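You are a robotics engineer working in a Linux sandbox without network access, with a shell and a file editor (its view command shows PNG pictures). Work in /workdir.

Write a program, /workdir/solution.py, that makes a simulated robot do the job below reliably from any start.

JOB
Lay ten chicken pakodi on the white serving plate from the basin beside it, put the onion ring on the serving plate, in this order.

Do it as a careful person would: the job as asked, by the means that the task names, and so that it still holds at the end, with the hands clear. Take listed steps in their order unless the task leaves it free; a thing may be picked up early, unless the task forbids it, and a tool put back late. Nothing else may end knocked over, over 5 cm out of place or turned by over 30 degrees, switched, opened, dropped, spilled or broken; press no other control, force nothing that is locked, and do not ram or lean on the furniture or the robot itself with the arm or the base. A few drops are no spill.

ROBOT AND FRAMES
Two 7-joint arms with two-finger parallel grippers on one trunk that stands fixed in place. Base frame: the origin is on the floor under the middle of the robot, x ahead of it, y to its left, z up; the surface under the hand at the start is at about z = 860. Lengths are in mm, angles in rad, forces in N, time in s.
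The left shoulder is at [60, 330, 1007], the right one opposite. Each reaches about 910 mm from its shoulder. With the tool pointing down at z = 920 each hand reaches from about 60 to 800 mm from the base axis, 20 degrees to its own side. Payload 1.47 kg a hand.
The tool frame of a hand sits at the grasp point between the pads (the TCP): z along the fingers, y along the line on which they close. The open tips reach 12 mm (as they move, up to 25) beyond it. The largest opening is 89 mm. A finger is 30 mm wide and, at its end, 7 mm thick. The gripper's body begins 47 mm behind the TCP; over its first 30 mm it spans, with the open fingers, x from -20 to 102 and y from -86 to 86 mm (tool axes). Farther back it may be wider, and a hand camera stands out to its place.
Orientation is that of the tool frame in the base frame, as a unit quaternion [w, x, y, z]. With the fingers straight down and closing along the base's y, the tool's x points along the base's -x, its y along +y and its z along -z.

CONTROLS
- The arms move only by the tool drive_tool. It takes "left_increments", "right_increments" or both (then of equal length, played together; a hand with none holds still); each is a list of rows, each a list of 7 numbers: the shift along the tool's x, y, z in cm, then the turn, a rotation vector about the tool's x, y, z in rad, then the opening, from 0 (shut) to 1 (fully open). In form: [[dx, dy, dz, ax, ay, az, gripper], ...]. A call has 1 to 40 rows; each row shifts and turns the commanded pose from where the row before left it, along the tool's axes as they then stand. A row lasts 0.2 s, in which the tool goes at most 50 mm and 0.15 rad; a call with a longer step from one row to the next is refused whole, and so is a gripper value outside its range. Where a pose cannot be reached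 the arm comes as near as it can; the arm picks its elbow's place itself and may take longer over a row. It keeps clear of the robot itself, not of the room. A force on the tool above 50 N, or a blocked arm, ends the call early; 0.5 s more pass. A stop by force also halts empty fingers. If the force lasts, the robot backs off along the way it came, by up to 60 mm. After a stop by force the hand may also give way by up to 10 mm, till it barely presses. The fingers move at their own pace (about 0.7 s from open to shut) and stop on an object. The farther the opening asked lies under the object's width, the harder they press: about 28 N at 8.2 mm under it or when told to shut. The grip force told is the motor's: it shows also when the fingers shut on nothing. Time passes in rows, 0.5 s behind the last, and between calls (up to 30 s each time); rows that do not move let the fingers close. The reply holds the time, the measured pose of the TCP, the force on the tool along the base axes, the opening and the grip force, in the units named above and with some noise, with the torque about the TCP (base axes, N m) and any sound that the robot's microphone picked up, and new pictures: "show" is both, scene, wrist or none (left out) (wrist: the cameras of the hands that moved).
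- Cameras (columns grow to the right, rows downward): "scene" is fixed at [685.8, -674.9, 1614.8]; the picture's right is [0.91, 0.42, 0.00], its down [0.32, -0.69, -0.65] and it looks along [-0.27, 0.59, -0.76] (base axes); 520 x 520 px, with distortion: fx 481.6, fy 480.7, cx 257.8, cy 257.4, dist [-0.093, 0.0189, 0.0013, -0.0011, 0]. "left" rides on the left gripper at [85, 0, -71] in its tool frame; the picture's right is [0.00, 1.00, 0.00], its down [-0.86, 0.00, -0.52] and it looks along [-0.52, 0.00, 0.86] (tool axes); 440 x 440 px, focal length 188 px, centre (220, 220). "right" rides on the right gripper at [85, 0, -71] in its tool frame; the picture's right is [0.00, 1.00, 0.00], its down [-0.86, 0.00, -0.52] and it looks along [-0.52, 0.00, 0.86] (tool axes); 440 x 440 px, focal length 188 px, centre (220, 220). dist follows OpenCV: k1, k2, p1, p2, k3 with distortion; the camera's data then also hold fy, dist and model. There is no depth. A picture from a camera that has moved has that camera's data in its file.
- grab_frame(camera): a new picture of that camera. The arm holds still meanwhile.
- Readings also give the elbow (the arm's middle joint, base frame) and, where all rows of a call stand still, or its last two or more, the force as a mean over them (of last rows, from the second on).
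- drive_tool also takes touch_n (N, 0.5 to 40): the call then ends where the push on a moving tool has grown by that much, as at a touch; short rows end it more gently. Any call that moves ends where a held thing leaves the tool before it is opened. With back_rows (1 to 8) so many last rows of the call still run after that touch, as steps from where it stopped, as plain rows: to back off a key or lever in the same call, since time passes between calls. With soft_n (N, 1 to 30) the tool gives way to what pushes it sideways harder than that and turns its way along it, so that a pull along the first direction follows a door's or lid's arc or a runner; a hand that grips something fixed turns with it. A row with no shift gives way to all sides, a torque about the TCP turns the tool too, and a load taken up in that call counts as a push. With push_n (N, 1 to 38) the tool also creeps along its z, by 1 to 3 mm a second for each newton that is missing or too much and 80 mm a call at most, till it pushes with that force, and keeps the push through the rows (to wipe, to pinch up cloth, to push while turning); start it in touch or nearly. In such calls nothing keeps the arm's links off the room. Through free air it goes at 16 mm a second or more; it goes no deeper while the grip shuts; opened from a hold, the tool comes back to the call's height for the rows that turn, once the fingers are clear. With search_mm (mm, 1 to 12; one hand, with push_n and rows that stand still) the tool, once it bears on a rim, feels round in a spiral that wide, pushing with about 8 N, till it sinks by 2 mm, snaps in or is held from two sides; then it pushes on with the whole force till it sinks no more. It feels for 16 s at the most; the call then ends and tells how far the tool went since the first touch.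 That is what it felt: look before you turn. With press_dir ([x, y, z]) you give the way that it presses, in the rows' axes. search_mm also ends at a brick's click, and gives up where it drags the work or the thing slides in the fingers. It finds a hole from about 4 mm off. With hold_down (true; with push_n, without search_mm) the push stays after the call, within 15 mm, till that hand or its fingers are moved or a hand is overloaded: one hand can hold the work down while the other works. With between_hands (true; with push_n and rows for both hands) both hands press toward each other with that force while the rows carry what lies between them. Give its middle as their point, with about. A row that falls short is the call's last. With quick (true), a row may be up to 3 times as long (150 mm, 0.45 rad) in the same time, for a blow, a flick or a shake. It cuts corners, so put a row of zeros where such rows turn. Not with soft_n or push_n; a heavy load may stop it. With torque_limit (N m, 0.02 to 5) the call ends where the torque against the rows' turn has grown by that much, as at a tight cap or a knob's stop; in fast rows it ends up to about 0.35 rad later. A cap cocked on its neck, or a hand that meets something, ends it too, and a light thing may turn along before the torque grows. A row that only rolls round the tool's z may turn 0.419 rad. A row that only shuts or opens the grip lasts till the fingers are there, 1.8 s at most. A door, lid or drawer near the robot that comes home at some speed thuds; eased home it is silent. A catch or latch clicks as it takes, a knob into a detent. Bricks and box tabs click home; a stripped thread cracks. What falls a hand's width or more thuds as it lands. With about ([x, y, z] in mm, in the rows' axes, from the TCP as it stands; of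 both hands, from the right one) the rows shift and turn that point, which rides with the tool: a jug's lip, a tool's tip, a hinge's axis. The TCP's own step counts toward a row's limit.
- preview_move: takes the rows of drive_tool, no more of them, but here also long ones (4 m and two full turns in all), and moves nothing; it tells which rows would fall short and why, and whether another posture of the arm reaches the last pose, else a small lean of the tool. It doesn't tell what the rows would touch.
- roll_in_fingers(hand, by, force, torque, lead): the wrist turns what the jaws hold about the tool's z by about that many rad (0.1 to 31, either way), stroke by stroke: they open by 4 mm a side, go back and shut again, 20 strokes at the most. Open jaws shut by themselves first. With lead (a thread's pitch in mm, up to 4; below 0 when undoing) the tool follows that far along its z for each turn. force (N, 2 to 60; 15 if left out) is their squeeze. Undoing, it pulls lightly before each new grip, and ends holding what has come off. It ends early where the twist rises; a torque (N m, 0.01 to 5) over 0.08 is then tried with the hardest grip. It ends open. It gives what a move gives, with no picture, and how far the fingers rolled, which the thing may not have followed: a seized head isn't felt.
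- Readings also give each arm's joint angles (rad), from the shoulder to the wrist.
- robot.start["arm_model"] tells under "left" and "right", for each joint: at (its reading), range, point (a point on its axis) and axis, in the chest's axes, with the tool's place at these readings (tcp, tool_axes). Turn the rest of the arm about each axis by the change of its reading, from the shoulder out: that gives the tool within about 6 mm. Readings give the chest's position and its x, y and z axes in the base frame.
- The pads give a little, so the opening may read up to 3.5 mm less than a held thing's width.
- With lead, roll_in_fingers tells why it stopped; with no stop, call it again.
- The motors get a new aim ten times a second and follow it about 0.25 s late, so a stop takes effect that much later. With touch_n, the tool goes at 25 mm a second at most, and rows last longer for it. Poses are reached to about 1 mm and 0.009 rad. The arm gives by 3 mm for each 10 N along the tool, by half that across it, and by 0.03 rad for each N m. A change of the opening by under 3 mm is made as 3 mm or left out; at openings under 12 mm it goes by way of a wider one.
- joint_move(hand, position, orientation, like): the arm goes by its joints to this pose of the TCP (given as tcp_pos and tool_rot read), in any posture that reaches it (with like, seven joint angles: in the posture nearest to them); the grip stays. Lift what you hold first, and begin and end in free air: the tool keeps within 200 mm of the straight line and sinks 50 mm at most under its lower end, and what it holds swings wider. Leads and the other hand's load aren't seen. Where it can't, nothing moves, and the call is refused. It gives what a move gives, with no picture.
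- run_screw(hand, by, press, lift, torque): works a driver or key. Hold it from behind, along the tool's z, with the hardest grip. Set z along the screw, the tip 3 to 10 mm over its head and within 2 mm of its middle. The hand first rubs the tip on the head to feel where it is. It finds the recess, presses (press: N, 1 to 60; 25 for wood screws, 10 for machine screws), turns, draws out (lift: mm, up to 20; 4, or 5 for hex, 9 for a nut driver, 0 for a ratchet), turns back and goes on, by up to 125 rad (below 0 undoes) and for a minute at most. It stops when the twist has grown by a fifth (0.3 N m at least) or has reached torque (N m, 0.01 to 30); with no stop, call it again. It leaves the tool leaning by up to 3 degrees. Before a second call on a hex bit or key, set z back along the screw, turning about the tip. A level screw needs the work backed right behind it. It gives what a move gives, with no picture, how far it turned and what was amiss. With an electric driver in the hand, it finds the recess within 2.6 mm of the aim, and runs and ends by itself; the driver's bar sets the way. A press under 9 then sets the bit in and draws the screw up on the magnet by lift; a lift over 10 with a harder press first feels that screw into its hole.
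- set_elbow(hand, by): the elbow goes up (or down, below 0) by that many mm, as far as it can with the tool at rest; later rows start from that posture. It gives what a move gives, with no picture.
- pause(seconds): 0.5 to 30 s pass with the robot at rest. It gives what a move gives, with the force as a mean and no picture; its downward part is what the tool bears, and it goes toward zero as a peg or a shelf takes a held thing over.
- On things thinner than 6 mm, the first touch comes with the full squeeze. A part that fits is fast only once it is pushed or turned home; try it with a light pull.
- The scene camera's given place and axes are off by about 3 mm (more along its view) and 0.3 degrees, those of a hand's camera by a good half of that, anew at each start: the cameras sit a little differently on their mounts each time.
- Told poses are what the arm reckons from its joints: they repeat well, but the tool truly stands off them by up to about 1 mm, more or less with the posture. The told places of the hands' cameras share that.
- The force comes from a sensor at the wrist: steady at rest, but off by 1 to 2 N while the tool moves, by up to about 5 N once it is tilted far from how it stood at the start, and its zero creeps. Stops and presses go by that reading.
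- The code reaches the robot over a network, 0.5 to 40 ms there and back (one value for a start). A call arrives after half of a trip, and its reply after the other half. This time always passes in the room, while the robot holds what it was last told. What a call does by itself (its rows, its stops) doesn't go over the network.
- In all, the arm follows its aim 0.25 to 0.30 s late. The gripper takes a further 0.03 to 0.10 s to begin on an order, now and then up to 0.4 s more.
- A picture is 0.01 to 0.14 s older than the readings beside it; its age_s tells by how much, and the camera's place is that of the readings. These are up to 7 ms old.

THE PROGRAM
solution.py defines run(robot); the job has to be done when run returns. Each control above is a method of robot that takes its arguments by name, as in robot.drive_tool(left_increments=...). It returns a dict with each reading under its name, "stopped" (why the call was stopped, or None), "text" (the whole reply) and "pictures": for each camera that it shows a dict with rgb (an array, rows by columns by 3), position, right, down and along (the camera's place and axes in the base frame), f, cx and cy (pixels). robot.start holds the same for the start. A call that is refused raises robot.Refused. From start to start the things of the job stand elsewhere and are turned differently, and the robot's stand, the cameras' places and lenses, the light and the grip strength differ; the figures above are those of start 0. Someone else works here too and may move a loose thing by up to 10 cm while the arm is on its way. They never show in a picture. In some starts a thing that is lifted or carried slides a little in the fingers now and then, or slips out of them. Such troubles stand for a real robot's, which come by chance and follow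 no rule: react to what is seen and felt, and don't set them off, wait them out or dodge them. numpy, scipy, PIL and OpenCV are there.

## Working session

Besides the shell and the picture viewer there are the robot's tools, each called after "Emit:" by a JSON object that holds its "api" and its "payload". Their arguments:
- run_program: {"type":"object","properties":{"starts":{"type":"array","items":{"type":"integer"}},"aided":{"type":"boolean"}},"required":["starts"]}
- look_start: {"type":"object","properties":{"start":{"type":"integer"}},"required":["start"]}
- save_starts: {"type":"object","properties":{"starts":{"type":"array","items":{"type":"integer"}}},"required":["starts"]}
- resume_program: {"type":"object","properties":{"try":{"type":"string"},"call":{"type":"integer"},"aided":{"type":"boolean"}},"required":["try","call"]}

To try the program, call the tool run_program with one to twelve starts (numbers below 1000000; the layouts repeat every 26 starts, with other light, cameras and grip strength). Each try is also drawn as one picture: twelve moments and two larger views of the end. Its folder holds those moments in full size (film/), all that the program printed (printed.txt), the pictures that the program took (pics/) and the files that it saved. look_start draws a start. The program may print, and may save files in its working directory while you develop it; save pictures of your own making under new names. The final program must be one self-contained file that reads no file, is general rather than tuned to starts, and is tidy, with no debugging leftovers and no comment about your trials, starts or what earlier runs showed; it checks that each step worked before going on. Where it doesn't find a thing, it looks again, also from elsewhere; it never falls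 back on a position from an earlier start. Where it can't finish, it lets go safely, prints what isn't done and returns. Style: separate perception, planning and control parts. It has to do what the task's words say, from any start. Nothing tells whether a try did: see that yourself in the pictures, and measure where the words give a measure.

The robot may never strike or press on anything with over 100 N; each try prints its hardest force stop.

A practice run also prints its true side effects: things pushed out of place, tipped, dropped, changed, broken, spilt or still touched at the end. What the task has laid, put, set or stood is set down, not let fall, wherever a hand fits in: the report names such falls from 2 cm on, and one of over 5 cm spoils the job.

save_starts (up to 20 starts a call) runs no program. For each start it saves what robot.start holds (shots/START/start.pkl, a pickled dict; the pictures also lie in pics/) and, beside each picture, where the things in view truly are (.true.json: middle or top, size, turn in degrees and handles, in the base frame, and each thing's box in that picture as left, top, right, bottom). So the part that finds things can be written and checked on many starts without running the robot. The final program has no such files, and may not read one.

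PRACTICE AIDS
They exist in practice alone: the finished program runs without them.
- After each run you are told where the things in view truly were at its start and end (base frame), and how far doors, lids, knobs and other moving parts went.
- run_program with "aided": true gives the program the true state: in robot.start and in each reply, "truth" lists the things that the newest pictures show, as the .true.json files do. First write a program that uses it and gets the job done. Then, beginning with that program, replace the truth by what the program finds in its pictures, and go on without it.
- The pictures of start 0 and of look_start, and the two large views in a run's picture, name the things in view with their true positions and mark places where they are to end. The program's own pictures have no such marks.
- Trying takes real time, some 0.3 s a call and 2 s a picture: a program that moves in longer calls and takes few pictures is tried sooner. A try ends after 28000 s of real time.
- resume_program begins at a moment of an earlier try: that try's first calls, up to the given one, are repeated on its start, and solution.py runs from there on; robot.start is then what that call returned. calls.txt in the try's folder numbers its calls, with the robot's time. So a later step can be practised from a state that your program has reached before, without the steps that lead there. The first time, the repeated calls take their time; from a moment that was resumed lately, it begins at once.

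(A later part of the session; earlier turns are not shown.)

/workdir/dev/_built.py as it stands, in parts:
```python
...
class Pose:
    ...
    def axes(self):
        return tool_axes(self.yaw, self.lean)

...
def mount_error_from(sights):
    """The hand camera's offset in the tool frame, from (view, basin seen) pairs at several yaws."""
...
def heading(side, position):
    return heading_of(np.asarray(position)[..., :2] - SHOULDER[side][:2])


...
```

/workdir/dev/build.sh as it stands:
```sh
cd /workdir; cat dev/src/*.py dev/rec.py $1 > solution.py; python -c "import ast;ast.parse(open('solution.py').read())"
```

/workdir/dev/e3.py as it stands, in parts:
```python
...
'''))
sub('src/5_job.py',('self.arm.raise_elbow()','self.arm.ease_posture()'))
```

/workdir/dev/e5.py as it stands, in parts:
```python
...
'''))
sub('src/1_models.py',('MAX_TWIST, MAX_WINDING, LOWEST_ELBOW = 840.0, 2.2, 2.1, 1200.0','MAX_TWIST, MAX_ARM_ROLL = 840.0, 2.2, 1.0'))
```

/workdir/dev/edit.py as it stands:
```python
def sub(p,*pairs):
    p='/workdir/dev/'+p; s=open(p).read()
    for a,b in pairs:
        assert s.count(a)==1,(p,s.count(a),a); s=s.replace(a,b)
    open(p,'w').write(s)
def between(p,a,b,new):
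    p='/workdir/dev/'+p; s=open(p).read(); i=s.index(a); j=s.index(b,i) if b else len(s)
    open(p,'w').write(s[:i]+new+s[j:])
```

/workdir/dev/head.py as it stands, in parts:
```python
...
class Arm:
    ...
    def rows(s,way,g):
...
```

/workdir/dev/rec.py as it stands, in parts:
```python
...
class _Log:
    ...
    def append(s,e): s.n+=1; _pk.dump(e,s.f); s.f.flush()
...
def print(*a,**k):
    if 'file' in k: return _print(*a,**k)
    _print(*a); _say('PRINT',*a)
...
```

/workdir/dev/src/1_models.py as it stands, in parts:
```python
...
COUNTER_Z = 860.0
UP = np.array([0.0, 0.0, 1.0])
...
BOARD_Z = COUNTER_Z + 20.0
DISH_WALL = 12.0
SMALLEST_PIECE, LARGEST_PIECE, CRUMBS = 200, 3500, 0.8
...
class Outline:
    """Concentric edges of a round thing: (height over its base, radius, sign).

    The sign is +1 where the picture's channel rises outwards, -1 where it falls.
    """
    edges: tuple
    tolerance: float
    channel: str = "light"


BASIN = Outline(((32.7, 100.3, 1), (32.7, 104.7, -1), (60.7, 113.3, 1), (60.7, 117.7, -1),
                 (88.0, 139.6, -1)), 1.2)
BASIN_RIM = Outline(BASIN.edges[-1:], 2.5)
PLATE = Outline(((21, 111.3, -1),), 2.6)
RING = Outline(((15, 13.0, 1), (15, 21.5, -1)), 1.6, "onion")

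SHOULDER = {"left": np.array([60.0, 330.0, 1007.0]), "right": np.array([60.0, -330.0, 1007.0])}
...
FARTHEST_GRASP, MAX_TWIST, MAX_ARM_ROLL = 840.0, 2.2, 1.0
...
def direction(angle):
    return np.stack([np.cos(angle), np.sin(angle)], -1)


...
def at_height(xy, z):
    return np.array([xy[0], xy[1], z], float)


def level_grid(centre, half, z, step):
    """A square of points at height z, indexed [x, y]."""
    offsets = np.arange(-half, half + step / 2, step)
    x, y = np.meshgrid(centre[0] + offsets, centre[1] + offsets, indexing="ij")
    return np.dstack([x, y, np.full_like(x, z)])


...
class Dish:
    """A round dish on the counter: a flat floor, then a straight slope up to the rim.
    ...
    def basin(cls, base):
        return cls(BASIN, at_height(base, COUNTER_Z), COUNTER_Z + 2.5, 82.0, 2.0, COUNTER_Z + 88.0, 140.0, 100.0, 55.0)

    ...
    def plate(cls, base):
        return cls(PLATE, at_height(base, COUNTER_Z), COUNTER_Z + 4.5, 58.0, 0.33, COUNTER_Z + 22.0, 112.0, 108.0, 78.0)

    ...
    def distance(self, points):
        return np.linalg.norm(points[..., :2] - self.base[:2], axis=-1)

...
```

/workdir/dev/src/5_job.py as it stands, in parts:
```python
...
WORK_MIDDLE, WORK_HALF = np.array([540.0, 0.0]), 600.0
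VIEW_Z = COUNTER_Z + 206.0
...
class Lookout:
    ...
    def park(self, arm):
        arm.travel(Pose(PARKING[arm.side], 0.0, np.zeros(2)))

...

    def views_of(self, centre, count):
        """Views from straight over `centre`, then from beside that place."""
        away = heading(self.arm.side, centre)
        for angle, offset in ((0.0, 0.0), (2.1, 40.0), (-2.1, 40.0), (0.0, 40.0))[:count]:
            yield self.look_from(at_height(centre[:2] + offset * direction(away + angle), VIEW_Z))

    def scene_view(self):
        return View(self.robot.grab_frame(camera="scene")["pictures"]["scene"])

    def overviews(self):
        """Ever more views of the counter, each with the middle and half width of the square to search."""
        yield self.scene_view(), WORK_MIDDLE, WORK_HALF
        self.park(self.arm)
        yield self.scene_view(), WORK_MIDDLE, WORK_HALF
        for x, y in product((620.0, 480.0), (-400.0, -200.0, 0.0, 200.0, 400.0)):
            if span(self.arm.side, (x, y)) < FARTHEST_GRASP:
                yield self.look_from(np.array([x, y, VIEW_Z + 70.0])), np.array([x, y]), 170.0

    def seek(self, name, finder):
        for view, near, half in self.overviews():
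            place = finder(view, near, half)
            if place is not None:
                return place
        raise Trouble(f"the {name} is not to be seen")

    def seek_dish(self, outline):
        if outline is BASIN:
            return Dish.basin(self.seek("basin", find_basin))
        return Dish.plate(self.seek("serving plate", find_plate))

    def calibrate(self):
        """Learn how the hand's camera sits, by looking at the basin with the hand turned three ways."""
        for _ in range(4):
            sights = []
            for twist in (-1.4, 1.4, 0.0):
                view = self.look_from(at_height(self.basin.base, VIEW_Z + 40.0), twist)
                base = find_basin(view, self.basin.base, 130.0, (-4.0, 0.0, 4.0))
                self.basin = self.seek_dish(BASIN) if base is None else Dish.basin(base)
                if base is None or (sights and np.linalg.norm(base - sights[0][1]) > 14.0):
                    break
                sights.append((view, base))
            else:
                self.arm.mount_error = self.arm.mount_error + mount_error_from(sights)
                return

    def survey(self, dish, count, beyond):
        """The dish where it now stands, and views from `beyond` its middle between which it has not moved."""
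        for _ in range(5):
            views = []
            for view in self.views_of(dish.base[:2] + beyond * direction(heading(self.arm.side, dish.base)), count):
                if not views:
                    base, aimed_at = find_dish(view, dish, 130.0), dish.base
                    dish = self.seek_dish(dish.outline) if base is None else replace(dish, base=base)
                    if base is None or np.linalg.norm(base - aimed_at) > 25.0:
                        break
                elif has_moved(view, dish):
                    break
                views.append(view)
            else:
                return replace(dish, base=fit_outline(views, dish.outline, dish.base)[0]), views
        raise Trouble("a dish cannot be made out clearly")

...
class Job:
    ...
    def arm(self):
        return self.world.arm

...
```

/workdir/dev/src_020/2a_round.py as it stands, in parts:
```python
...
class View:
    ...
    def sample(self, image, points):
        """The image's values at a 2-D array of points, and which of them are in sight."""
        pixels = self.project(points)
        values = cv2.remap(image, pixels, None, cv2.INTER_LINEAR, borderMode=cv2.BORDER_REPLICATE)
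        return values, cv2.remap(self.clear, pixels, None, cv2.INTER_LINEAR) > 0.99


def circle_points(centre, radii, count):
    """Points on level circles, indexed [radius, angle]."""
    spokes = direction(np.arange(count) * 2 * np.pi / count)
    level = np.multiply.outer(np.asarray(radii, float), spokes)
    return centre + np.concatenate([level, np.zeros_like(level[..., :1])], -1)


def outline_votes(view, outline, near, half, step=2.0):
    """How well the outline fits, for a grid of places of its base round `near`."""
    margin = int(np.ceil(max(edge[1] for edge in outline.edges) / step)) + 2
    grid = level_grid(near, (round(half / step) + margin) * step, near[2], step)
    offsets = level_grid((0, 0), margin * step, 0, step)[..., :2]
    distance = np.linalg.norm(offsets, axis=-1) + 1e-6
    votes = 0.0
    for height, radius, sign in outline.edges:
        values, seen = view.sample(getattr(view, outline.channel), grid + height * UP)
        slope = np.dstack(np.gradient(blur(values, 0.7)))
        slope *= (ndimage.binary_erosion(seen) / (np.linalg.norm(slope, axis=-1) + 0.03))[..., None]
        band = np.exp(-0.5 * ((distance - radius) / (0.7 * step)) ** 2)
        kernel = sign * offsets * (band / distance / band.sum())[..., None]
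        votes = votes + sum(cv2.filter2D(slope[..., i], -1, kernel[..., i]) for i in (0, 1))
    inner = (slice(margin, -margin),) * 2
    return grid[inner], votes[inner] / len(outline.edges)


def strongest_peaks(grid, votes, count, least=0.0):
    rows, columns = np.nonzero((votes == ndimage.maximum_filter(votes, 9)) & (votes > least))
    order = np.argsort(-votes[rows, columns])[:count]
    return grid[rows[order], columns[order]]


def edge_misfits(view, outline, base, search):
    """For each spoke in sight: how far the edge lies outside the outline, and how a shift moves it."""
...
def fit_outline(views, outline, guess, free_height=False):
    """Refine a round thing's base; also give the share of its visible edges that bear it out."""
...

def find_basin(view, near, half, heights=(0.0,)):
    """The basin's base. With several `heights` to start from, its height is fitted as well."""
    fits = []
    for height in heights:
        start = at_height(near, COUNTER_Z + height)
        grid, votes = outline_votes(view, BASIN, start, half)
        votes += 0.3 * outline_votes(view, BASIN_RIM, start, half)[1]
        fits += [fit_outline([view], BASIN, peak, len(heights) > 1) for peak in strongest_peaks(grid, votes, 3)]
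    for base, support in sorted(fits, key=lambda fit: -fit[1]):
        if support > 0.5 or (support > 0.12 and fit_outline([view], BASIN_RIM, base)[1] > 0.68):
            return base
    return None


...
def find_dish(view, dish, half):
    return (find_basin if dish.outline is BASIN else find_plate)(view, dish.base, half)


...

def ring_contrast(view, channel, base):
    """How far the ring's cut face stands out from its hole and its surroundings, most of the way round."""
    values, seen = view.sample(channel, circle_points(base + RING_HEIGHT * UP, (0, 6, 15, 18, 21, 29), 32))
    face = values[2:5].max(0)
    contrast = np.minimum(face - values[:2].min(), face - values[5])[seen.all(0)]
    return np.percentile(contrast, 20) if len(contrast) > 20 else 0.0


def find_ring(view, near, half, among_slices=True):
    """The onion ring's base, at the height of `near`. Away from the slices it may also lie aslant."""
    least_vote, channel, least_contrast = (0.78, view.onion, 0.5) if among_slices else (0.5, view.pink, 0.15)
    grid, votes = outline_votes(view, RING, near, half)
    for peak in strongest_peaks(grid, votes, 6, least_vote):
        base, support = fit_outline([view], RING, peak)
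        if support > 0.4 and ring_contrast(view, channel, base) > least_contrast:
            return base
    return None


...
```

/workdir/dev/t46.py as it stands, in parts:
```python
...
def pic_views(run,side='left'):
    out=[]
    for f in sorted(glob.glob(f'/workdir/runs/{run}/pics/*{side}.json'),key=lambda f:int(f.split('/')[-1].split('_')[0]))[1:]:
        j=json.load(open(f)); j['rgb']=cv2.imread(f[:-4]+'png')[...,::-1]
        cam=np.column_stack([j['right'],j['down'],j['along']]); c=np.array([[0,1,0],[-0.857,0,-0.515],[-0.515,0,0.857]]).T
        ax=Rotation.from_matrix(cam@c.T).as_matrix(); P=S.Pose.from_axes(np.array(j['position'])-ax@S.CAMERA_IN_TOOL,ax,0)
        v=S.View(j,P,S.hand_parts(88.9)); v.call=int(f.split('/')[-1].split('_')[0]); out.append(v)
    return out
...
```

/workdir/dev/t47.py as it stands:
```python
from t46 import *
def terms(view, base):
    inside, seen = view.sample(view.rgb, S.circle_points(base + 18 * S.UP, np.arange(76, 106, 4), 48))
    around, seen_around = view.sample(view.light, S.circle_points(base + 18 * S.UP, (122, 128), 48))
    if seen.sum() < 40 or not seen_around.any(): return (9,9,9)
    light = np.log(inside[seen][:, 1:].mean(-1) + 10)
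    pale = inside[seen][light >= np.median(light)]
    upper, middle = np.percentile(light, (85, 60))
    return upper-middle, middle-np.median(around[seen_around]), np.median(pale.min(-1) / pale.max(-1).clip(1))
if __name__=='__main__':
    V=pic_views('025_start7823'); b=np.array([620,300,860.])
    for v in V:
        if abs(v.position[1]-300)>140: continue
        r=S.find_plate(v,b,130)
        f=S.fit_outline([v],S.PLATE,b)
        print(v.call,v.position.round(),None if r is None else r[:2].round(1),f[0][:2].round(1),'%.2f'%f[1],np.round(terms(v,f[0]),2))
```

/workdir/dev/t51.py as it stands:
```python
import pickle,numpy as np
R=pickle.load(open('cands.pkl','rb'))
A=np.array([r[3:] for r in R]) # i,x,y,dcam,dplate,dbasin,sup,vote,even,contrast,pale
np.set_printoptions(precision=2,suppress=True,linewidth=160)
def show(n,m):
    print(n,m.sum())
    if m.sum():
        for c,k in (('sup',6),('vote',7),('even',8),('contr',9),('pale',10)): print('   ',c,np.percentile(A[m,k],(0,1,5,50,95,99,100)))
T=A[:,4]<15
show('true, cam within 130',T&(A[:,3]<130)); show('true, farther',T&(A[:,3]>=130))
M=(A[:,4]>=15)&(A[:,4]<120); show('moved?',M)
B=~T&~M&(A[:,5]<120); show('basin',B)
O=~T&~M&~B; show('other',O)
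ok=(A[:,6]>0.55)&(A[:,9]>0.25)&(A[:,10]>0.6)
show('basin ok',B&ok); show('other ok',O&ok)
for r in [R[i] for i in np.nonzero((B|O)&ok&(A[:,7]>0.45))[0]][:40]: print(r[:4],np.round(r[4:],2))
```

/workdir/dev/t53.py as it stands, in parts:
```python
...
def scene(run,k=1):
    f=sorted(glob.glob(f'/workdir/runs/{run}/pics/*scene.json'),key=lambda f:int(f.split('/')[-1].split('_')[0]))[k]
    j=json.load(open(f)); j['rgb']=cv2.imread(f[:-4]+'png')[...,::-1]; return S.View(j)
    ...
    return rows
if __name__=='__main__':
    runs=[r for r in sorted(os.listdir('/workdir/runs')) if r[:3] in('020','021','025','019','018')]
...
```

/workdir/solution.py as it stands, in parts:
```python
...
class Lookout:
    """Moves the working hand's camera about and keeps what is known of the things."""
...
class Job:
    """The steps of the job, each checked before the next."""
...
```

```bash
cd /workdir/dev && cp -r src src_025 && cat > e60.py <<'EOF'
from edit import *
sub('src/1_models.py',
('''def level_grid(centre''','''def within_reach(points):
    return np.min([np.linalg.norm((points - at)[..., :2], axis=-1) for at in SHOULDER.values()], 0) < FARTHEST_GRASP


def level_grid(centre'''))
sub('src/2a_round.py',
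('''    """How well the outline fits, for a grid of places of its base round `near`."""''',
 '''    """How well the outline fits, for a grid of places of its base round `near` that a hand can reach."""'''),
('''    return grid[inner], votes[inner] / len(outline.edges)''',
 '''    return grid[inner], votes[inner] * within_reach(grid[inner]) / len(outline.edges)'''))
between('src/2a_round.py','def find_basin(','def ring_contrast(','''def find_basin(view, near, half, heights=(0.0,), enough=0.5):
    """The basin's base. With several `heights` to start from, its height is fitted as well."""
    fits = []
    for height in heights:
        start = at_height(near, COUNTER_Z + height)
        grid, votes = outline_votes(view, BASIN, start, half)
        votes += 0.3 * outline_votes(view, BASIN_RIM, start, half)[1]
        guesses = [start, *strongest_peaks(grid, votes, 3, 0.1)]
        fits += [fit_outline([view], BASIN, guess, len(heights) > 1) for guess in guesses]
    for base, support in sorted(fits, key=lambda fit: -fit[1]):
        if support > enough or (support > 0.12 and fit_outline([view], BASIN_RIM, base)[1] > 0.68):
            return base
    return None


def whiteness(view, base):
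    """How much lighter than the counter the pale border of the disc at `base` is, less its unevenness."""
    inside, seen = view.sample(view.rgb, circle_points(base + 18 * UP, np.arange(76, 106, 4), 48))
    around, seen_around = view.sample(view.light, circle_points(base + 18 * UP, (122, 128), 48))
    if seen.sum() < 40 or not seen_around.any():
        return 0.0
    light = np.log(inside[seen][:, 1:].mean(-1) + 10)
    lit = inside[seen][light >= np.median(light)]
    upper, middle = np.percentile(light, (85, 60))
    is_pale = np.median(lit.min(-1) / lit.max(-1).clip(1)) > 0.6
    return is_pale * (middle - np.median(around[seen_around]) - (upper - middle))


def find_plate(view, near, half):
    """The base of the whitest disc of the plate's size."""
    grid, votes = outline_votes(view, PLATE, at_height(near, COUNTER_Z), half)
    fits = [fit_outline([view], PLATE, peak) for peak in strongest_peaks(grid, votes, 4, 0.35)]
    discs = [(whiteness(view, base), base) for base, support in fits if support > 0.5]
    white, base = max(discs, key=itemgetter(0), default=(0.0, None))
    return base if white > 0.3 else None


def find_again(view, dish):
    """Where a dish now stands that was found before; near its old place, less evidence is enough."""
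    if dish.outline is BASIN:
        return find_basin(view, dish.base, LARGEST_MOVE, enough=0.22)
    return find_plate(view, dish.base, LARGEST_MOVE)


def has_moved(view, dish):
    """Whether the view shows that the dish is no longer where it was found."""
    if len(edge_misfits(view, dish.outline, dish.base, 5.2)[0]) < 25:
        return False
    base, support = fit_outline([view], dish.outline, dish.base)
    if support < 0.3:
        base = find_again(view, dish)
    return base is None or np.linalg.norm(base - dish.base) > 4.0


''')
sub('src/1_models.py',('DISH_WALL = 12.0','DISH_WALL, LARGEST_MOVE = 12.0, 130.0'))
sub('src/5_job.py',
('''    def views_of(self, centre, count):''','''    def views_of(self, centre, count, twist=0.0):'''),
('''direction(away + angle), VIEW_Z))''','''direction(away + angle), VIEW_Z), twist)'''),
('''    def overviews(self):
        """Ever more views of the counter, each with the middle and half width of the square to search."""
        yield self.scene_view(), WORK_MIDDLE, WORK_HALF
        self.park(self.arm)
        yield self.scene_view(), WORK_MIDDLE, WORK_HALF
''','''    def overviews(self, from_afar):
        """Ever more views of the counter, each with the middle and half width of the square to search."""
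        if from_afar:
            yield self.scene_view(), WORK_MIDDLE, WORK_HALF
            self.park(self.arm)
            yield self.scene_view(), WORK_MIDDLE, WORK_HALF
'''),
('''    def seek(self, name, finder):
        for view, near, half in self.overviews():''','''    def seek(self, name, finder, from_afar=True):
        for view, near, half in self.overviews(from_afar):'''),
('''    def seek_dish(self, outline):
        if outline is BASIN:
            return Dish.basin(self.seek("basin", find_basin))
        return Dish.plate(self.seek("serving plate", find_plate))''',
'''    def seek_dish(self, outline, from_afar=True):
        if outline is BASIN:
            return Dish.basin(self.seek("basin", find_basin, from_afar))
        return Dish.plate(self.seek("serving plate", find_plate, from_afar))'''),
('''find_basin(view, self.basin.base, 130.0, (-4.0, 0.0, 4.0))''','''find_basin(view, self.basin.base, LARGEST_MOVE, (-4.0, 0.0, 4.0))'''),
('''        for _ in range(5):
            views = []
            for view in self.views_of(dish.base[:2] + beyond * direction(heading(self.arm.side, dish.base)), count):
                if not views:
                    base, aimed_at = find_dish(view, dish, 130.0), dish.base
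                    dish = self.seek_dish(dish.outline) if base is None else replace(dish, base=base)
''','''        for tries, twist in enumerate((0.0, 0.0, 0.0, 0.5, -0.5, 0.25, -0.25)):
            centre, views = dish.base[:2] + beyond * direction(heading(self.arm.side, dish.base)), []
            for view in self.views_of(centre, count, twist):
                if not views:
                    base, aimed_at = find_again(view, dish), dish.base
                    dish = self.seek_dish(dish.outline, tries != 3) if base is None else replace(dish, base=base)
'''))
EOF
python e60.py && cat > t55.py <<'EOF'
from t53 import *
import importlib.util
def work(run):
    out=[]; sv=scene(run)
    b=S.find_basin(sv,S.WORK_MIDDLE,S.WORK_HALF); p=S.find_plate(sv,S.WORK_MIDDLE,S.WORK_HALF)
    msg=[f'{run} B{b[:2].round()} P{p[:2].round()} w{S.whiteness(sv,p):.2f}']
    D={'b':S.Dish.basin(b),'p':S.Dish.plate(p)}; n={'b':[0,0,0,0],'p':[0,0,0,0]}; wmin=9
    for side in ('left','right'):
      for v in pic_views(run,side):
        if not 1060<v.position[2]<1072: continue
        for k,d in D.items():
            dist=d.distance(v.position)
            if dist>70: continue
            if dist<(15 if k=='b' else 30) or n[k][0]==0:
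                base=S.find_again(v,d); n[k][0]+=1
                if base is None: n[k][1]+=1; msg.append(f'{k} lost@{v.call}')
                else:
                    if np.linalg.norm(base-d.base)>12: msg.append(f'{k} jump@{v.call} {base[:2].round()}')
                    D[k]=S.replace(d,base=base)
                    if k=='p': wmin=min(wmin,S.whiteness(v,base))
            else:
                n[k][2]+=1
                if S.has_moved(v,d): n[k][3]+=1; msg.append(f'{k} moved@{v.call}')
    return ' '.join(msg[:8])+f' {n} wmin {wmin:.2f}'
if __name__=='__main__':
    runs=[r for r in sorted(os.listdir('/workdir/runs')) if r[:3] in('020','021','025','019','018')]
    with Pool(2) as P:
        for m in P.imap(work,runs): print(m.replace("'",'').replace(', ',','))
EOF
time python t55.py
```

```text
018_start40 B[652.  84.] P[622. 354.] w1.03 {b: [22,0,66,0],p: [17,0,38,0]} wmin 0.97
018_start41 B[645.  -7.] P[616. 260.] w0.95 b jump@21 [649. -21.] {b: [23,0,69,0],p: [15,0,30,0]} wmin 0.90
018_start43 B[607.  19.] P[666. 302.] w1.16 {b: [21,0,61,0],p: [20,0,41,0]} wmin 0.90
018_start44 B[570.  28.] P[620. 299.] w1.27 p moved@17 p moved@132 p moved@206 p moved@208 p moved@266 p moved@326 p moved@328 {b: [21,0,64,0],p: [19,0,33,17]} wmin 0.83
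018_start45 B[596. 116.] P[618. 399.] w1.01 b moved@83 p moved@199 b jump@269 [578. 126.] {b: [19,0,58,1],p: [15,0,28,1]} wmin 0.84
018_start46 B[695. 126.] P[696. 412.] w1.20 {b: [25,0,76,0],p: [23,0,54,0]} wmin 1.01
018_start47 B[644. 116.] P[624. 397.] w1.24 {b: [20,0,61,0],p: [13,0,26,0]} wmin 0.99
018_start49 B[611.  10.] P[621. 297.] w1.28 {b: [21,0,64,0],p: [16,0,31,0]} wmin 1.01
019_start46 B[695. 126.] P[696. 412.] w1.20 {b: [22,0,67,0],p: [18,0,43,0]} wmin 1.04
019_start48 B[647.  12.] P[632. 327.] w1.21 {b: [22,0,66,0],p: [14,0,30,0]} wmin 0.89
019_start50 B[683. 102.] P[673. 398.] w1.29 {b: [21,0,63,0],p: [17,0,38,0]} wmin 1.07
019_start51 B[648.  68.] P[634. 356.] w1.12 {b: [21,0,64,0],p: [15,0,33,0]} wmin 0.99
019_start52 B[622. -77.] P[614. 210.] w1.16 b jump@21 [615. -88.] p moved@85 p moved@87 p moved@116 p moved@118 b moved@122 p moved@163 {b: [28,0,80,11],p: [20,1,42,17]} wmin 0.73
019_start53 B[639. -80.] P[666. 200.] w1.28 p jump@356 [675. 212.] {b: [24,0,73,0],p: [13,0,25,0]} wmin 0.93
020_start104 B[627. -80.] P[618. 205.] w1.21 b jump@21 [617. -87.] b jump@364 [ 620. -108.] {b: [20,0,60,0],p: [13,0,26,0]} wmin 0.92
020_start107 B[653.  28.] P[621. 301.] w1.14 {b: [18,0,54,0],p: [11,0,23,0]} wmin 0.85
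020_start109 B[628. 127.] P[632. 409.] w1.29 {b: [17,0,51,0],p: [15,0,26,0]} wmin 1.01
020_start112 B[640.  19.] P[630. 294.] w1.27 {b: [18,0,54,0],p: [14,0,26,0]} wmin 0.89
020_start114 B[669. -88.] P[690. 193.] w1.31 p lost@86 p moved@141 p moved@192 p lost@272 p moved@274 p lost@305 p moved@308 {b: [27,0,82,0],p: [12,5,23,11]} wmin 1.02
020_start117 B[646.  75.] P[618. 346.] w1.24 {b: [21,0,63,0],p: [14,0,26,0]} wmin 0.95
020_start120 B[626.  10.] P[630. 304.] w1.28 p moved@84 p moved@87 p moved@133 p moved@135 p moved@162 p moved@164 p moved@212 {b: [23,0,69,0],p: [15,4,26,24]} wmin 1.02
020_start123 B[596. 100.] P[617. 379.] w1.25 p jump@15 [619. 392.] {b: [19,0,57,0],p: [13,0,26,0]} wmin 0.83
020_start126 B[649.   6.] P[634. 321.] w1.28 {b: [22,0,66,0],p: [16,0,26,0]} wmin 0.73
020_start129 B[653.  64.] P[638. 351.] w1.20 {b: [19,0,57,0],p: [15,0,31,0]} wmin 0.86
021_start5201 B[649. -69.] P[676. 207.] w1.19 b jump@22 [640. -78.] p moved@643 p moved@645 p moved@647 {b: [29,0,87,0],p: [13,0,24,3]} wmin 1.05
021_start5202 B[639.  28.] P[623. 306.] w1.24 p moved@242 p moved@595 {b: [24,0,72,0],p: [16,0,31,2]} wmin 0.87
021_start5206 B[627. 123.] P[672. 417.] w1.35 p jump@15 [671. 399.] {b: [21,0,63,0],p: [15,0,27,0]} wmin 0.80
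021_start5207 B[579. -31.] P[590. 247.] w1.30 {b: [23,0,69,0],p: [14,0,28,0]} wmin 0.94
021_start5211 B[656. -19.] P[622. 250.] w1.29 p lost@559 {b: [23,0,69,0],p: [15,1,25,0]} wmin 0.78
021_start5214 B[646.  80.] P[616. 352.] w1.19 {b: [21,0,64,0],p: [13,0,26,0]} wmin 0.96
021_start5217 B[602.   7.] P[661. 295.] w1.20 b jump@334 [597.  23.] {b: [24,0,74,0],p: [13,0,27,0]} wmin 0.95
021_start5220 B[679. 118.] P[682. 407.] w1.17 {b: [16,0,48,0],p: [13,0,28,0]} wmin 0.88
021_start5221 B[639. 122.] P[621. 405.] w1.18 {b: [19,0,57,0],p: [14,0,29,0]} wmin 0.95
021_start5224 B[679. 112.] P[667. 408.] w1.11 {b: [23,0,70,0],p: [14,0,25,0]} wmin 0.93
025_start7800 B[621. -78.] P[613. 207.] w1.27 {b: [26,0,78,0],p: [15,0,27,0]} wmin 0.92
025_start7804 B[553. -85.] P[622. 198.] w1.25 b moved@199 b moved@347 b moved@354 {b: [22,0,64,3],p: [14,0,29,0]} wmin 0.96
025_start7806 B[616. 123.] P[664. 403.] w1.09 {b: [23,0,69,0],p: [15,0,26,0]} wmin 0.96
025_start7807 B[585. -30.] P[595. 255.] w1.25 {b: [19,0,57,0],p: [13,0,27,0]} wmin 0.91
025_start7809 B[555.  66.] P[626. 335.] w1.24 p lost@15 p moved@17 p moved@19 p jump@67 [624. 350.] p moved@70 p moved@72 p lost@130 {b: [19,0,58,0],p: [13,5,27,10]} wmin 1.01
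025_start7812 B[661. 119.] P[648. 413.] w1.17 {b: [20,0,60,0],p: [14,0,27,0]} wmin 0.99
025_start7815 B[655. -17.] P[624. 269.] w1.28 p jump@15 [622. 249.] b moved@344 p moved@491 {b: [20,0,60,1],p: [12,0,26,1]} wmin 0.91
025_start7818 B[574.  25.] P[624. 294.] w1.27 {b: [16,0,48,0],p: [16,0,30,0]} wmin 0.93
025_start7823 B[610.   9.] P[617. 305.] w1.36 {b: [6,0,18,0],p: [9,0,7,0]} wmin 0.66
real	2m4.830s
user	3m52.505s
sys	0m4.959s
```

```bash
cd /workdir/dev && python - <<'EOF'
from edit import *
sub('t55.py',("      for v in pic_views(run,side):\n","""      V=pic_views(run,side); cal=[v for v in V if 1100<v.position[2]<1112 and D['b'].distance(v.position)<40][:3]
      sights=[(v,S.find_basin(v,D['b'].base,130,(-4,0,4))) for v in cal]
      if len(sights)<3 or any(s[1] is None for s in sights):
          if len(V)>3: msg.append(f'nocal {side} {len(sights)}')
          continue
      m=S.mount_error_from(sights)
      if side=='left': msg.append(f'm{m.round(1)}')
      for v in V:
        v.position=v.position+v.pose.axes@m
"""))
EOF
time python t55.py | grep "lost\|moved\|nocal"
```

```text
018_start45 B[596. 116.] P[618. 399.] w1.01 m[ 0.3  1.4 -1.3] p moved@199 b jump@269 [576. 124.] {b: [19,0,58,0],p: [15,0,28,1]} wmin 0.83
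021_start5201 B[649. -69.] P[676. 207.] w1.19 m[ 1.8 -0.6  1.2] p moved@643 p moved@645 p moved@647 {b: [29,0,87,0],p: [12,0,24,3]} wmin 1.05
025_start7804 B[553. -85.] P[622. 198.] w1.25 m[ 2.4 -0.5 -4.4] b moved@381 b moved@383 {b: [21,0,60,2],p: [12,0,28,0]} wmin 0.95
real	2m26.815s
user	4m42.273s
sys	0m3.736s
```

```bash
cd /workdir/dev && cat >> t51.py <<'EOF'
print('=====')
for i in np.nonzero(~T&(A[:,7]>0.3)&(A[:,9]-A[:,8]>0.2)&(A[:,10]>0.6))[0]:
    r=R[i]
    if r[0]!='020_start112' and (A[i,4]>40): print(r[:4],np.round(r[4:],2))
EOF
python t51.py | sed -n '/=====/,$p'
```

```text
=====
```

```bash
cd /workdir/dev && cat > e61.py <<'EOF'
from edit import *
between('src/2a_round.py','def find_basin(','def whiteness(','''def find_basin(view, near, half, heights=(0.0,), least_vote=0.25):
    """The basin's base. With several `heights` to start from, its height is fitted as well."""
    fits = []
    for height in heights:
        start = at_height(near, COUNTER_Z + height)
        grid, votes = outline_votes(view, BASIN, start, half)
        votes += 0.3 * outline_votes(view, BASIN_RIM, start, half)[1]
        peaks = strongest_peaks(grid, votes, 3, least_vote)
        fits += [fit_outline([view], BASIN, peak, len(heights) > 1) for peak in peaks]
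    base, support = max(fits, key=itemgetter(1), default=(None, 0.0))
    return base if support > 0.18 else None


''')
sub('src/2a_round.py',('LARGEST_MOVE, enough=0.22)','LARGEST_MOVE, least_vote=0.07)'),('if support > 0.5]','if support > 0.4]'))
EOF
python e61.py && cat > t56.py <<'EOF'
from t53 import *
rng=np.random.default_rng(0)
def calibrated_views(run):
    sv=scene(run); b=S.find_basin(sv,S.WORK_MIDDLE,S.WORK_HALF); p=S.find_plate(sv,S.WORK_MIDDLE,S.WORK_HALF)
    V=pic_views(run,'left'); cal=[v for v in V if 1100<v.position[2]<1112][:3]
    m=S.mount_error_from([(v,S.find_basin(v,b,130,(-4,0,4))) for v in cal])
    for v in V: v.position=v.position+v.pose.axes@m
    return V,b,p
def work(run):
    V,b,p=calibrated_views(run); D={'b':S.Dish.basin(b),'p':S.Dish.plate(p)}; rows=[]
    for v in V[3:]:
        for k,d in D.items():
            dist=d.distance(v.position)
            if 1060<v.position[2]<1072 and dist<(15 if k=='b' else 30):
                base=S.find_again(v,d)
                if base is not None: D[k]=S.replace(d,base=base)
            elif dist<(70 if k=='b' else 150) and rng.random()<0.25:
                close=v.position[2]<1060
                for off in (0,8,15,30,60,100):
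                    e=S.replace(d,base=d.base+S.at_height(off*S.direction(rng.uniform(0,7)),0))
                    n=len(S.edge_misfits(v,e.outline,e.base,5.2)[0])
                    base,sup=S.fit_outline([v],e.outline,e.base)
                    rows.append((k=='p',close,off,n,sup,np.linalg.norm(base-e.base),S.has_moved(v,e)))
    return rows
if __name__=='__main__':
    runs=[r for r in sorted(os.listdir('/workdir/runs')) if r[:3] in('020','021','025')]
    with Pool(2) as P: A=np.array(sum(P.map(work,runs),[]),float)
    pickle.dump(A,open('moved.pkl','wb'))
    for pl in (0,1):
      for cl in (0,1):
        for off in (0,8,15,30,60,100):
            m=(A[:,0]==pl)&(A[:,1]==cl)&(A[:,2]==off)
            if m.any(): print('plate' if pl else 'basin','close' if cl else 'survey',off,m.sum(),'unseen %.2f'%(A[m,3]<25).mean(),'moved %.2f'%A[m,6].mean(),'sup',np.percentile(A[m,4],(1,10,50,90,99)).round(2))
EOF
time python t56.py
```

```text
basin survey 0 466 unseen 0.00 moved 0.00 sup [0.54 0.67 0.79 0.89 0.94]
basin survey 8 466 unseen 0.00 moved 0.98 sup [0.16 0.2  0.7  0.85 0.93]
basin survey 15 466 unseen 0.00 moved 0.99 sup [0.09 0.13 0.19 0.25 0.3 ]
basin survey 30 466 unseen 0.00 moved 1.00 sup [0.1  0.12 0.16 0.21 0.25]
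basin survey 60 466 unseen 0.00 moved 1.00 sup [0.08 0.11 0.15 0.21 0.24]
basin survey 100 466 unseen 0.00 moved 1.00 sup [0.07 0.1  0.14 0.2  0.24]
basin close 0 41 unseen 0.00 moved 0.00 sup [0.43 0.56 0.75 0.89 0.97]
basin close 8 41 unseen 0.00 moved 0.95 sup [0.17 0.2  0.54 0.83 0.92]
basin close 15 41 unseen 0.00 moved 1.00 sup [0.12 0.14 0.19 0.25 0.28]
basin close 30 41 unseen 0.00 moved 1.00 sup [0.1  0.12 0.17 0.21 0.24]
basin close 60 41 unseen 0.00 moved 1.00 sup [0.09 0.12 0.16 0.23 0.25]
basin close 100 41 unseen 0.00 moved 1.00 sup [0.11 0.12 0.17 0.21 0.23]
plate survey 0 196 unseen 0.00 moved 0.00 sup [0.73 0.96 1.   1.   1.  ]
plate survey 8 196 unseen 0.00 moved 1.00 sup [0.75 0.96 1.   1.   1.  ]
plate survey 15 196 unseen 0.00 moved 0.82 sup [0.17 0.24 0.36 1.   1.  ]
plate survey 30 196 unseen 0.00 moved 0.69 sup [0.12 0.18 0.28 0.36 0.51]
plate survey 60 196 unseen 0.00 moved 0.55 sup [0.11 0.19 0.32 0.46 0.54]
plate survey 100 196 unseen 0.01 moved 0.64 sup [0.08 0.17 0.29 0.48 0.67]
plate close 0 81 unseen 0.02 moved 0.00 sup [0.   0.82 0.9  0.98 1.  ]
plate close 8 81 unseen 0.04 moved 0.93 sup [0.   0.6  0.88 0.95 1.  ]
plate close 15 81 unseen 0.04 moved 0.52 sup [0.   0.29 0.42 0.56 1.  ]
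plate close 30 81 unseen 0.01 moved 0.40 sup [0.17 0.27 0.39 0.49 0.65]
plate close 60 81 unseen 0.01 moved 0.37 sup [0.11 0.26 0.42 0.57 0.72]
plate close 100 81 unseen 0.02 moved 0.36 sup [0.   0.26 0.41 0.58 0.66]
real	3m32.125s
user	6m21.930s
sys	0m2.028s
```

```bash
cd /workdir/dev && cat > e62.py <<'EOF'
from edit import *
sub('src/1_models.py',
('''    The sign is +1 where the picture's channel rises outwards, -1 where it falls.
    """
    edges: tuple
    tolerance: float
''','''    The sign is +1 where the picture's channel rises outwards, -1 where it falls.
    Up to the share `by_chance` of the edges may be borne out where the thing is not.
    """
    edges: tuple
    tolerance: float
    by_chance: float = 0.4
'''),
('PLATE = Outline(((21, 111.3, -1),), 2.6)','PLATE = Outline(((21, 111.3, -1),), 2.6, 0.75)'),
('1.6, "onion")','1.6, channel="onion")'))
sub('src/2a_round.py',('''    if support < 0.3:
        base = find_again''','''    if support < dish.outline.by_chance:
        base = find_again'''),
("if support > 0.4 and ring_contrast","if support > RING.by_chance and ring_contrast"))
EOF
python e62.py && time python t56.py
```

```text
basin survey 0 466 unseen 0.00 moved 0.00 sup [0.54 0.67 0.79 0.89 0.94]
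basin survey 8 466 unseen 0.00 moved 1.00 sup [0.16 0.2  0.7  0.85 0.93]
basin survey 15 466 unseen 0.00 moved 1.00 sup [0.09 0.13 0.19 0.25 0.3 ]
basin survey 30 466 unseen 0.00 moved 1.00 sup [0.1  0.12 0.16 0.21 0.25]
basin survey 60 466 unseen 0.00 moved 1.00 sup [0.08 0.11 0.15 0.21 0.24]
basin survey 100 466 unseen 0.00 moved 1.00 sup [0.07 0.1  0.14 0.2  0.24]
basin close 0 41 unseen 0.00 moved 0.00 sup [0.43 0.56 0.75 0.89 0.97]
basin close 8 41 unseen 0.00 moved 1.00 sup [0.17 0.2  0.54 0.83 0.92]
basin close 15 41 unseen 0.00 moved 1.00 sup [0.12 0.14 0.19 0.25 0.28]
basin close 30 41 unseen 0.00 moved 1.00 sup [0.1  0.12 0.17 0.21 0.24]
basin close 60 41 unseen 0.00 moved 1.00 sup [0.09 0.12 0.16 0.23 0.25]
basin close 100 41 unseen 0.00 moved 1.00 sup [0.11 0.12 0.17 0.21 0.23]
plate survey 0 196 unseen 0.00 moved 0.00 sup [0.73 0.96 1.   1.   1.  ]
plate survey 8 196 unseen 0.00 moved 1.00 sup [0.75 0.96 1.   1.   1.  ]
plate survey 15 196 unseen 0.00 moved 1.00 sup [0.17 0.24 0.36 1.   1.  ]
plate survey 30 196 unseen 0.00 moved 1.00 sup [0.12 0.18 0.28 0.36 0.51]
plate survey 60 196 unseen 0.00 moved 1.00 sup [0.11 0.19 0.32 0.46 0.54]
plate survey 100 196 unseen 0.01 moved 0.99 sup [0.08 0.17 0.29 0.48 0.67]
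plate close 0 81 unseen 0.02 moved 0.00 sup [0.   0.82 0.9  0.98 1.  ]
plate close 8 81 unseen 0.04 moved 0.96 sup [0.   0.6  0.88 0.95 1.  ]
plate close 15 81 unseen 0.04 moved 0.96 sup [0.   0.29 0.42 0.56 1.  ]
plate close 30 81 unseen 0.01 moved 0.99 sup [0.17 0.27 0.39 0.49 0.65]
plate close 60 81 unseen 0.01 moved 0.99 sup [0.11 0.26 0.42 0.57 0.72]
plate close 100 81 unseen 0.02 moved 0.98 sup [0.   0.26 0.41 0.58 0.66]
real	3m52.235s
user	6m43.305s
sys	0m2.797s
```

```bash
cd /workdir/dev && cat rec.py | head -60; cat > inject2.py <<'EOF'


_rng = np.random.default_rng(5)
_lay, _survey_basin, _count = Job.lay, Lookout.survey_basin, [0, 0]


def _shift():
    return at_height(_rng.uniform(30, 100) * direction(_rng.uniform(0, 6.28)), 0)


def lay(self, on_plate, *args):
    _count[0] += 1
    if on_plate and _count[0] % 3 == 2:
        w, s = self.world, _shift()
        print("INJECT plate belief", s.round())
        w.plate = replace(w.plate, base=w.plate.base + s)
        w.on_plate = [replace(p, centre=p.centre + s, surface=p.surface + s) for p in w.on_plate]
    return _lay(self, on_plate, *args)


def survey_basin(self):
    _count[1] += 1
    if _count[1] % 5 == 3:
        s = _shift()
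        print("INJECT basin belief", s.round())
        self.basin = replace(self.basin, base=self.basin.base + s)
    _survey_basin(self)


Job.lay, Lookout.survey_basin = lay, survey_basin
EOF
sh build.sh dev/inject2.py; tail -5 ../solution.py
```

```text
# ---- development only: record everything ----
import pickle as _pk, time as _tm
class _Log:
    n=0; f=open('log.pkl','wb')
    def append(s,e): s.n+=1; _pk.dump(e,s.f); s.f.flush()
    def __len__(s): return s.n
_LOG=_Log(); _OUT=open('trace.txt','w')
def _say(*a):
    print('[%d]'%len(_LOG),*a,file=_OUT,flush=True)
class _Rec:
    def __init__(s, robot):
        s.r=robot; s.start=robot.start; s.Refused=robot.Refused; _LOG.append(('start',{},robot.start))
    def __getattr__(s, name):
        f=getattr(s.r,name)
        def g(**kw):
            out=f(**kw); _LOG.append((name,kw,out))
            st=out.get('stopped')
            if st and 'as much as was asked' not in st: _say('    !!',st[:75],out.get('left_tcp_pos'))
            if name=='joint_move': _say('    EASED',np.round(out[kw['hand']+'_joint angles'],1))
            if name=='set_elbow': _say('    elbow',kw['hand'],round(kw['by']),out[kw['hand']+'_elbow'])
            return out
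        return g
def _wrap(name,fmt):
    f=globals()[name]
    def g(*a,**k):
        r=f(*a,**k); t=fmt(r,*a)
        if t: _say(t)
        return r
    globals()[name]=g
def _pl(r): return 'none' if r is None else '%s score %.1f open %.0f lean %s'%(r.piece.centre.round(),r.score,r.opening,r.pose.lean.round(2))
_wrap('find_pieces',lambda r,v,d,*a:'%s %s n=%d area %d'%({BASIN:'basin',PLATE:'PLATE'}.get(d.outline,'other'),d.base[:2].round(1),len(r),sum(len(p.surface) for p in r)))
_wrap('plan_grasp',lambda r,*a:'  grasp '+_pl(r)+('' if r is None else ' w %.0f at %s'%(r.width,(r.pose.to_tool(r.piece.centre)-(0,0,tip_length(r.width))).round())))
_wrap('plan_rake',lambda r,*a:'  rake '+_pl(r)+('' if r is None else ' by %s'%(r.path[-1].position-r.pose.position).round()))
_wrap('enter',lambda r,arm,p:'    enter lack %.1f%s'%(r,''))
_wrap('shoulder_aside',lambda r,arm,*a:'    WIGGLED')
_wrap('take',lambda r,arm,g:'    take %s w %.1f'%(r,arm.width))
_wrap('set_down',lambda r,arm,p,h:'    set_down %s dz %.1f'%(r,(arm.pose.backed(-APPROACH).position-p.pose.position)[2]))
_wrap('has_moved',lambda r,v,d:r and '  HAS MOVED %s'%(fit_outline([v],d.outline,d.base),))
_wrap('still_there',lambda r,*a:(not r) and '  NOT STILL THERE')
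_wrap('find_dish',lambda r,v,d,h:(r is None or np.linalg.norm(r-d.base)>12) and '  DISH AT %s'%(r,))
_wrap('find_strays',lambda r,*a:'  strays %s'%[(p.centre.round().tolist(),len(p.surface)) for p in r])
_wrap('ring_from',lambda r,s:'  ring %s from %d'%(r if r is None else r.round(1),len(s)))
_wrap('find_ring',lambda r,*a:r is None and '  NO RING')
_wrap('mount_error_from',lambda r,*a:'mount %s'%r.round(1))
_wrap('plan_placement',lambda r,side,g,o,d,*a:'  place '+('NONE' if r is None else 'r %.0f yaw %.1f lean %s perch %.0f'%(d.distance(r.pose.position),r.pose.yaw,r.pose.lean.round(2),r.perch)))
def _wm(cls,name,fmt):
    f=getattr(cls,name)
    def g(s,*a,**k):
        r=f(s,*a,**k); t=fmt(r,s,*a)
        if t: _say(t)
        return r
    setattr(cls,name,g)
_wm(Job,'check_plate',lambda r,s:'== served %d (%+d) t=%.0f'%(s.served,r,s.arm.reading['clock']))
_wm(Job,'recount',lambda r,s:'== recount %d totals %s'%(s.served,s.totals))
_wm(Arm,'drive',lambda r,s,poses:(not r and not s.reading['stopped']) and '    !! FELL SHORT %s by %s: %s'%(s.side,(s.pose.position-poses[-1].position).round(),s.reading['text'][:160]))
_print=print
def print(*a,**k):
    if 'file' in k: return _print(*a,**k)
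        self.basin = replace(self.basin, base=self.basin.base + s)
    _survey_basin(self)


Job.lay, Lookout.survey_basin = lay, survey_basin
```

```bash
cd /workdir/dev && sed -i "s/_wrap('find_dish',lambda r,v,d,h:/_wrap('find_again',lambda r,v,d:/" rec.py && sh build.sh dev/inject2.py && cd .. && python -c "
import os,tempfile; os.chdir(tempfile.mkdtemp()); exec(open('/workdir/solution.py').read(),{'__name__':'__main__'}); print('ok')"
```

```text
ok
```

Emit:
{"api": "run_program", "payload": {"starts": [7823,7809], "aided": true}}

```text
start 7823: the program ran to its end; ended at 814 s after 589 calls; force stops 0; side effects: none; picture: runs/026_start7823/film.png
truly, at the start (base frame, mm): serving plate middle [620.0, 300.0, 871.0], turned -90.0 degrees; chicken pakodi middle [668.0, -24.0, 877.0], turned 42.0 degrees; chicken pakodi middle [612.0, 58.0, 875.0], turned -158.0 degrees; chicken pakodi middle [560.0, -13.0, 875.0], turned -51.0 degrees; chicken pakodi middle [643.0, 32.0, 876.0], turned 155.0 degrees; chicken pakodi middle [562.0, 53.0, 876.0], turned -118.0 degrees; chicken pakodi middle [613.0, -23.0, 873.0], turned -9.0 degrees; chicken pakodi middle [600.0, 85.0, 885.0], turned -157.0 degrees; chicken pakodi middle [570.0, -47.0, 879.0], turned 0.0 degrees; chicken pakodi middle [646.0, -2.0, 883.0], turned 54.0 degrees; chicken pakodi middle [587.0, -6.0, 875.0], turned 60.0 degrees; chicken pakodi middle [638.0, -57.0, 880.0], turned 20.0 degrees; chicken pakodi middle [666.0, 57.0, 883.0], turned 134.0 degrees; onion ring middle [508.0, -315.0, 887.0], turned -110.0 degrees; pakodi basin middle [612.0, 13.0, 904.0], turned -89.0 degrees; onion slice middle [593.0, -237.0, 882.0], turned -154.0 degrees
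truly, at the end (base frame, mm): serving plate middle [620.0, 300.0, 871.0], turned -91.0 degrees; chicken pakodi middle [666.0, -17.0, 877.0], turned 41.0 degrees; chicken pakodi middle [636.0, 317.0, 876.0], turned -163.0 degrees; chicken pakodi middle [671.0, 273.0, 877.0], turned 55.0 degrees; chicken pakodi middle [653.0, 354.0, 879.0], turned 132.0 degrees; chicken pakodi middle [694.0, 329.0, 885.0], turned -101.0 degrees; chicken pakodi middle [576.0, 247.0, 878.0], turned -19.0 degrees; chicken pakodi middle [627.0, 256.0, 881.0], turned -158.0 degrees; chicken pakodi middle [668.0, 241.0, 886.0], turned -122.0 degrees; chicken pakodi middle [611.0, 352.0, 878.0], turned 116.0 degrees; chicken pakodi middle [665.0, 303.0, 876.0], turned 87.0 degrees; chicken pakodi middle [636.0, -51.0, 877.0], turned 21.0 degrees; chicken pakodi middle [578.0, 329.0, 881.0], turned -127.0 degrees; onion ring middle [581.0, 283.0, 872.0], turned 62.0 degrees; small chopping board middle [578.0, -357.0, 870.0], turned -112.0 degrees; onion slice middle [585.0, -322.0, 882.0], turned -22.0 degrees
truly, parts that move: middle table drawer slides from 0 (shut) to 330 (open) mm: 0 at the start, 0 to 0 on the way, 0 at the end
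INJECT basin belief [ 31. -81.   0.]
INJECT plate belief [-15.  64.   0.]
INJECT basin belief [-25.  23.   0.]
INJECT plate belief [56. 16.  0.]
INJECT basin belief [33. -0.  0.]
INJECT plate belief [ 7. 75.  0.]
INJECT basin belief [ 60. -10.   0.]
INJECT plate belief [ 52. -77.   0.]
real time 1909, ['188940']

start 7809: the program ran to its end; ended at 740 s after 528 calls; force stops 0; side effects: none; picture: runs/026_start7809/film.png
truly, at the start (base frame, mm): serving plate middle [620.0, 350.0, 871.0], turned -90.0 degrees; chicken pakodi middle [606.0, 40.0, 877.0], turned 43.0 degrees; chicken pakodi middle [549.0, 121.0, 875.0], turned -157.0 degrees; chicken pakodi middle [498.0, 49.0, 875.0], turned -50.0 degrees; chicken pakodi middle [580.0, 95.0, 876.0], turned 156.0 degrees; chicken pakodi middle [499.0, 115.0, 876.0], turned -117.0 degrees; chicken pakodi middle [551.0, 40.0, 873.0], turned -8.0 degrees; chicken pakodi middle [536.0, 148.0, 885.0], turned -156.0 degrees; chicken pakodi middle [508.0, 15.0, 879.0], turned 1.0 degrees; chicken pakodi middle [584.0, 61.0, 883.0], turned 55.0 degrees; chicken pakodi middle [524.0, 57.0, 875.0], turned 61.0 degrees; chicken pakodi middle [577.0, 7.0, 880.0], turned 21.0 degrees; chicken pakodi middle [602.0, 121.0, 883.0], turned 135.0 degrees; onion ring middle [549.0, -292.0, 887.0], turned -98.0 degrees; pakodi basin middle [549.0, 76.0, 904.0], turned -88.0 degrees; onion slice middle [616.0, -198.0, 882.0], turned -142.0 degrees
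truly, at the end (base frame, mm): serving plate middle [621.0, 350.0, 871.0], turned -92.0 degrees; chicken pakodi middle [610.0, 43.0, 877.0], turned 40.0 degrees; chicken pakodi middle [634.0, 281.0, 880.0], turned -91.0 degrees; chicken pakodi middle [679.0, 330.0, 878.0], turned -23.0 degrees; chicken pakodi middle [604.0, 408.0, 878.0], turned 50.0 degrees; chicken pakodi middle [676.0, 388.0, 881.0], turned -76.0 degrees; chicken pakodi middle [668.0, 306.0, 877.0], turned -149.0 degrees; chicken pakodi middle [564.0, 398.0, 892.0], turned -156.0 degrees; chicken pakodi middle [634.0, 327.0, 878.0], turned -26.0 degrees; chicken pakodi middle [635.0, 379.0, 878.0], turned 144.0 degrees; chicken pakodi middle [658.0, 350.0, 876.0], turned 66.0 degrees; chicken pakodi middle [574.0, 12.0, 877.0], turned 22.0 degrees; chicken pakodi middle [594.0, 291.0, 886.0], turned 148.0 degrees; onion ring middle [590.0, 341.0, 872.0], turned 47.0 degrees; right table drawer middle [428.0, -320.0, 743.0], slid to 0.0 (shut 0.0, open 330.0); onion slice middle [626.0, -283.0, 882.0], turned -10.0 degrees
truly, parts that move: right table drawer slides from 0 (shut) to 330 (open) mm: 0 at the start, 0 to 0 on the way, 0 at the end; middle table drawer slides from 0 (shut) to 330 (open) mm: 0 at the start, 0 to 0 on the way, 0 at the end
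INJECT basin belief [ 31. -81.   0.]
INJECT plate belief [-15.  64.   0.]
INJECT basin belief [-25.  23.   0.]
INJECT plate belief [56. 16.  0.]
INJECT basin belief [33. -0.  0.]
INJECT plate belief [ 7. 75.  0.]
INJECT basin belief [ 60. -10.   0.]
INJECT plate belief [ 52. -77.   0.]
real time 1794, ['189240']
```

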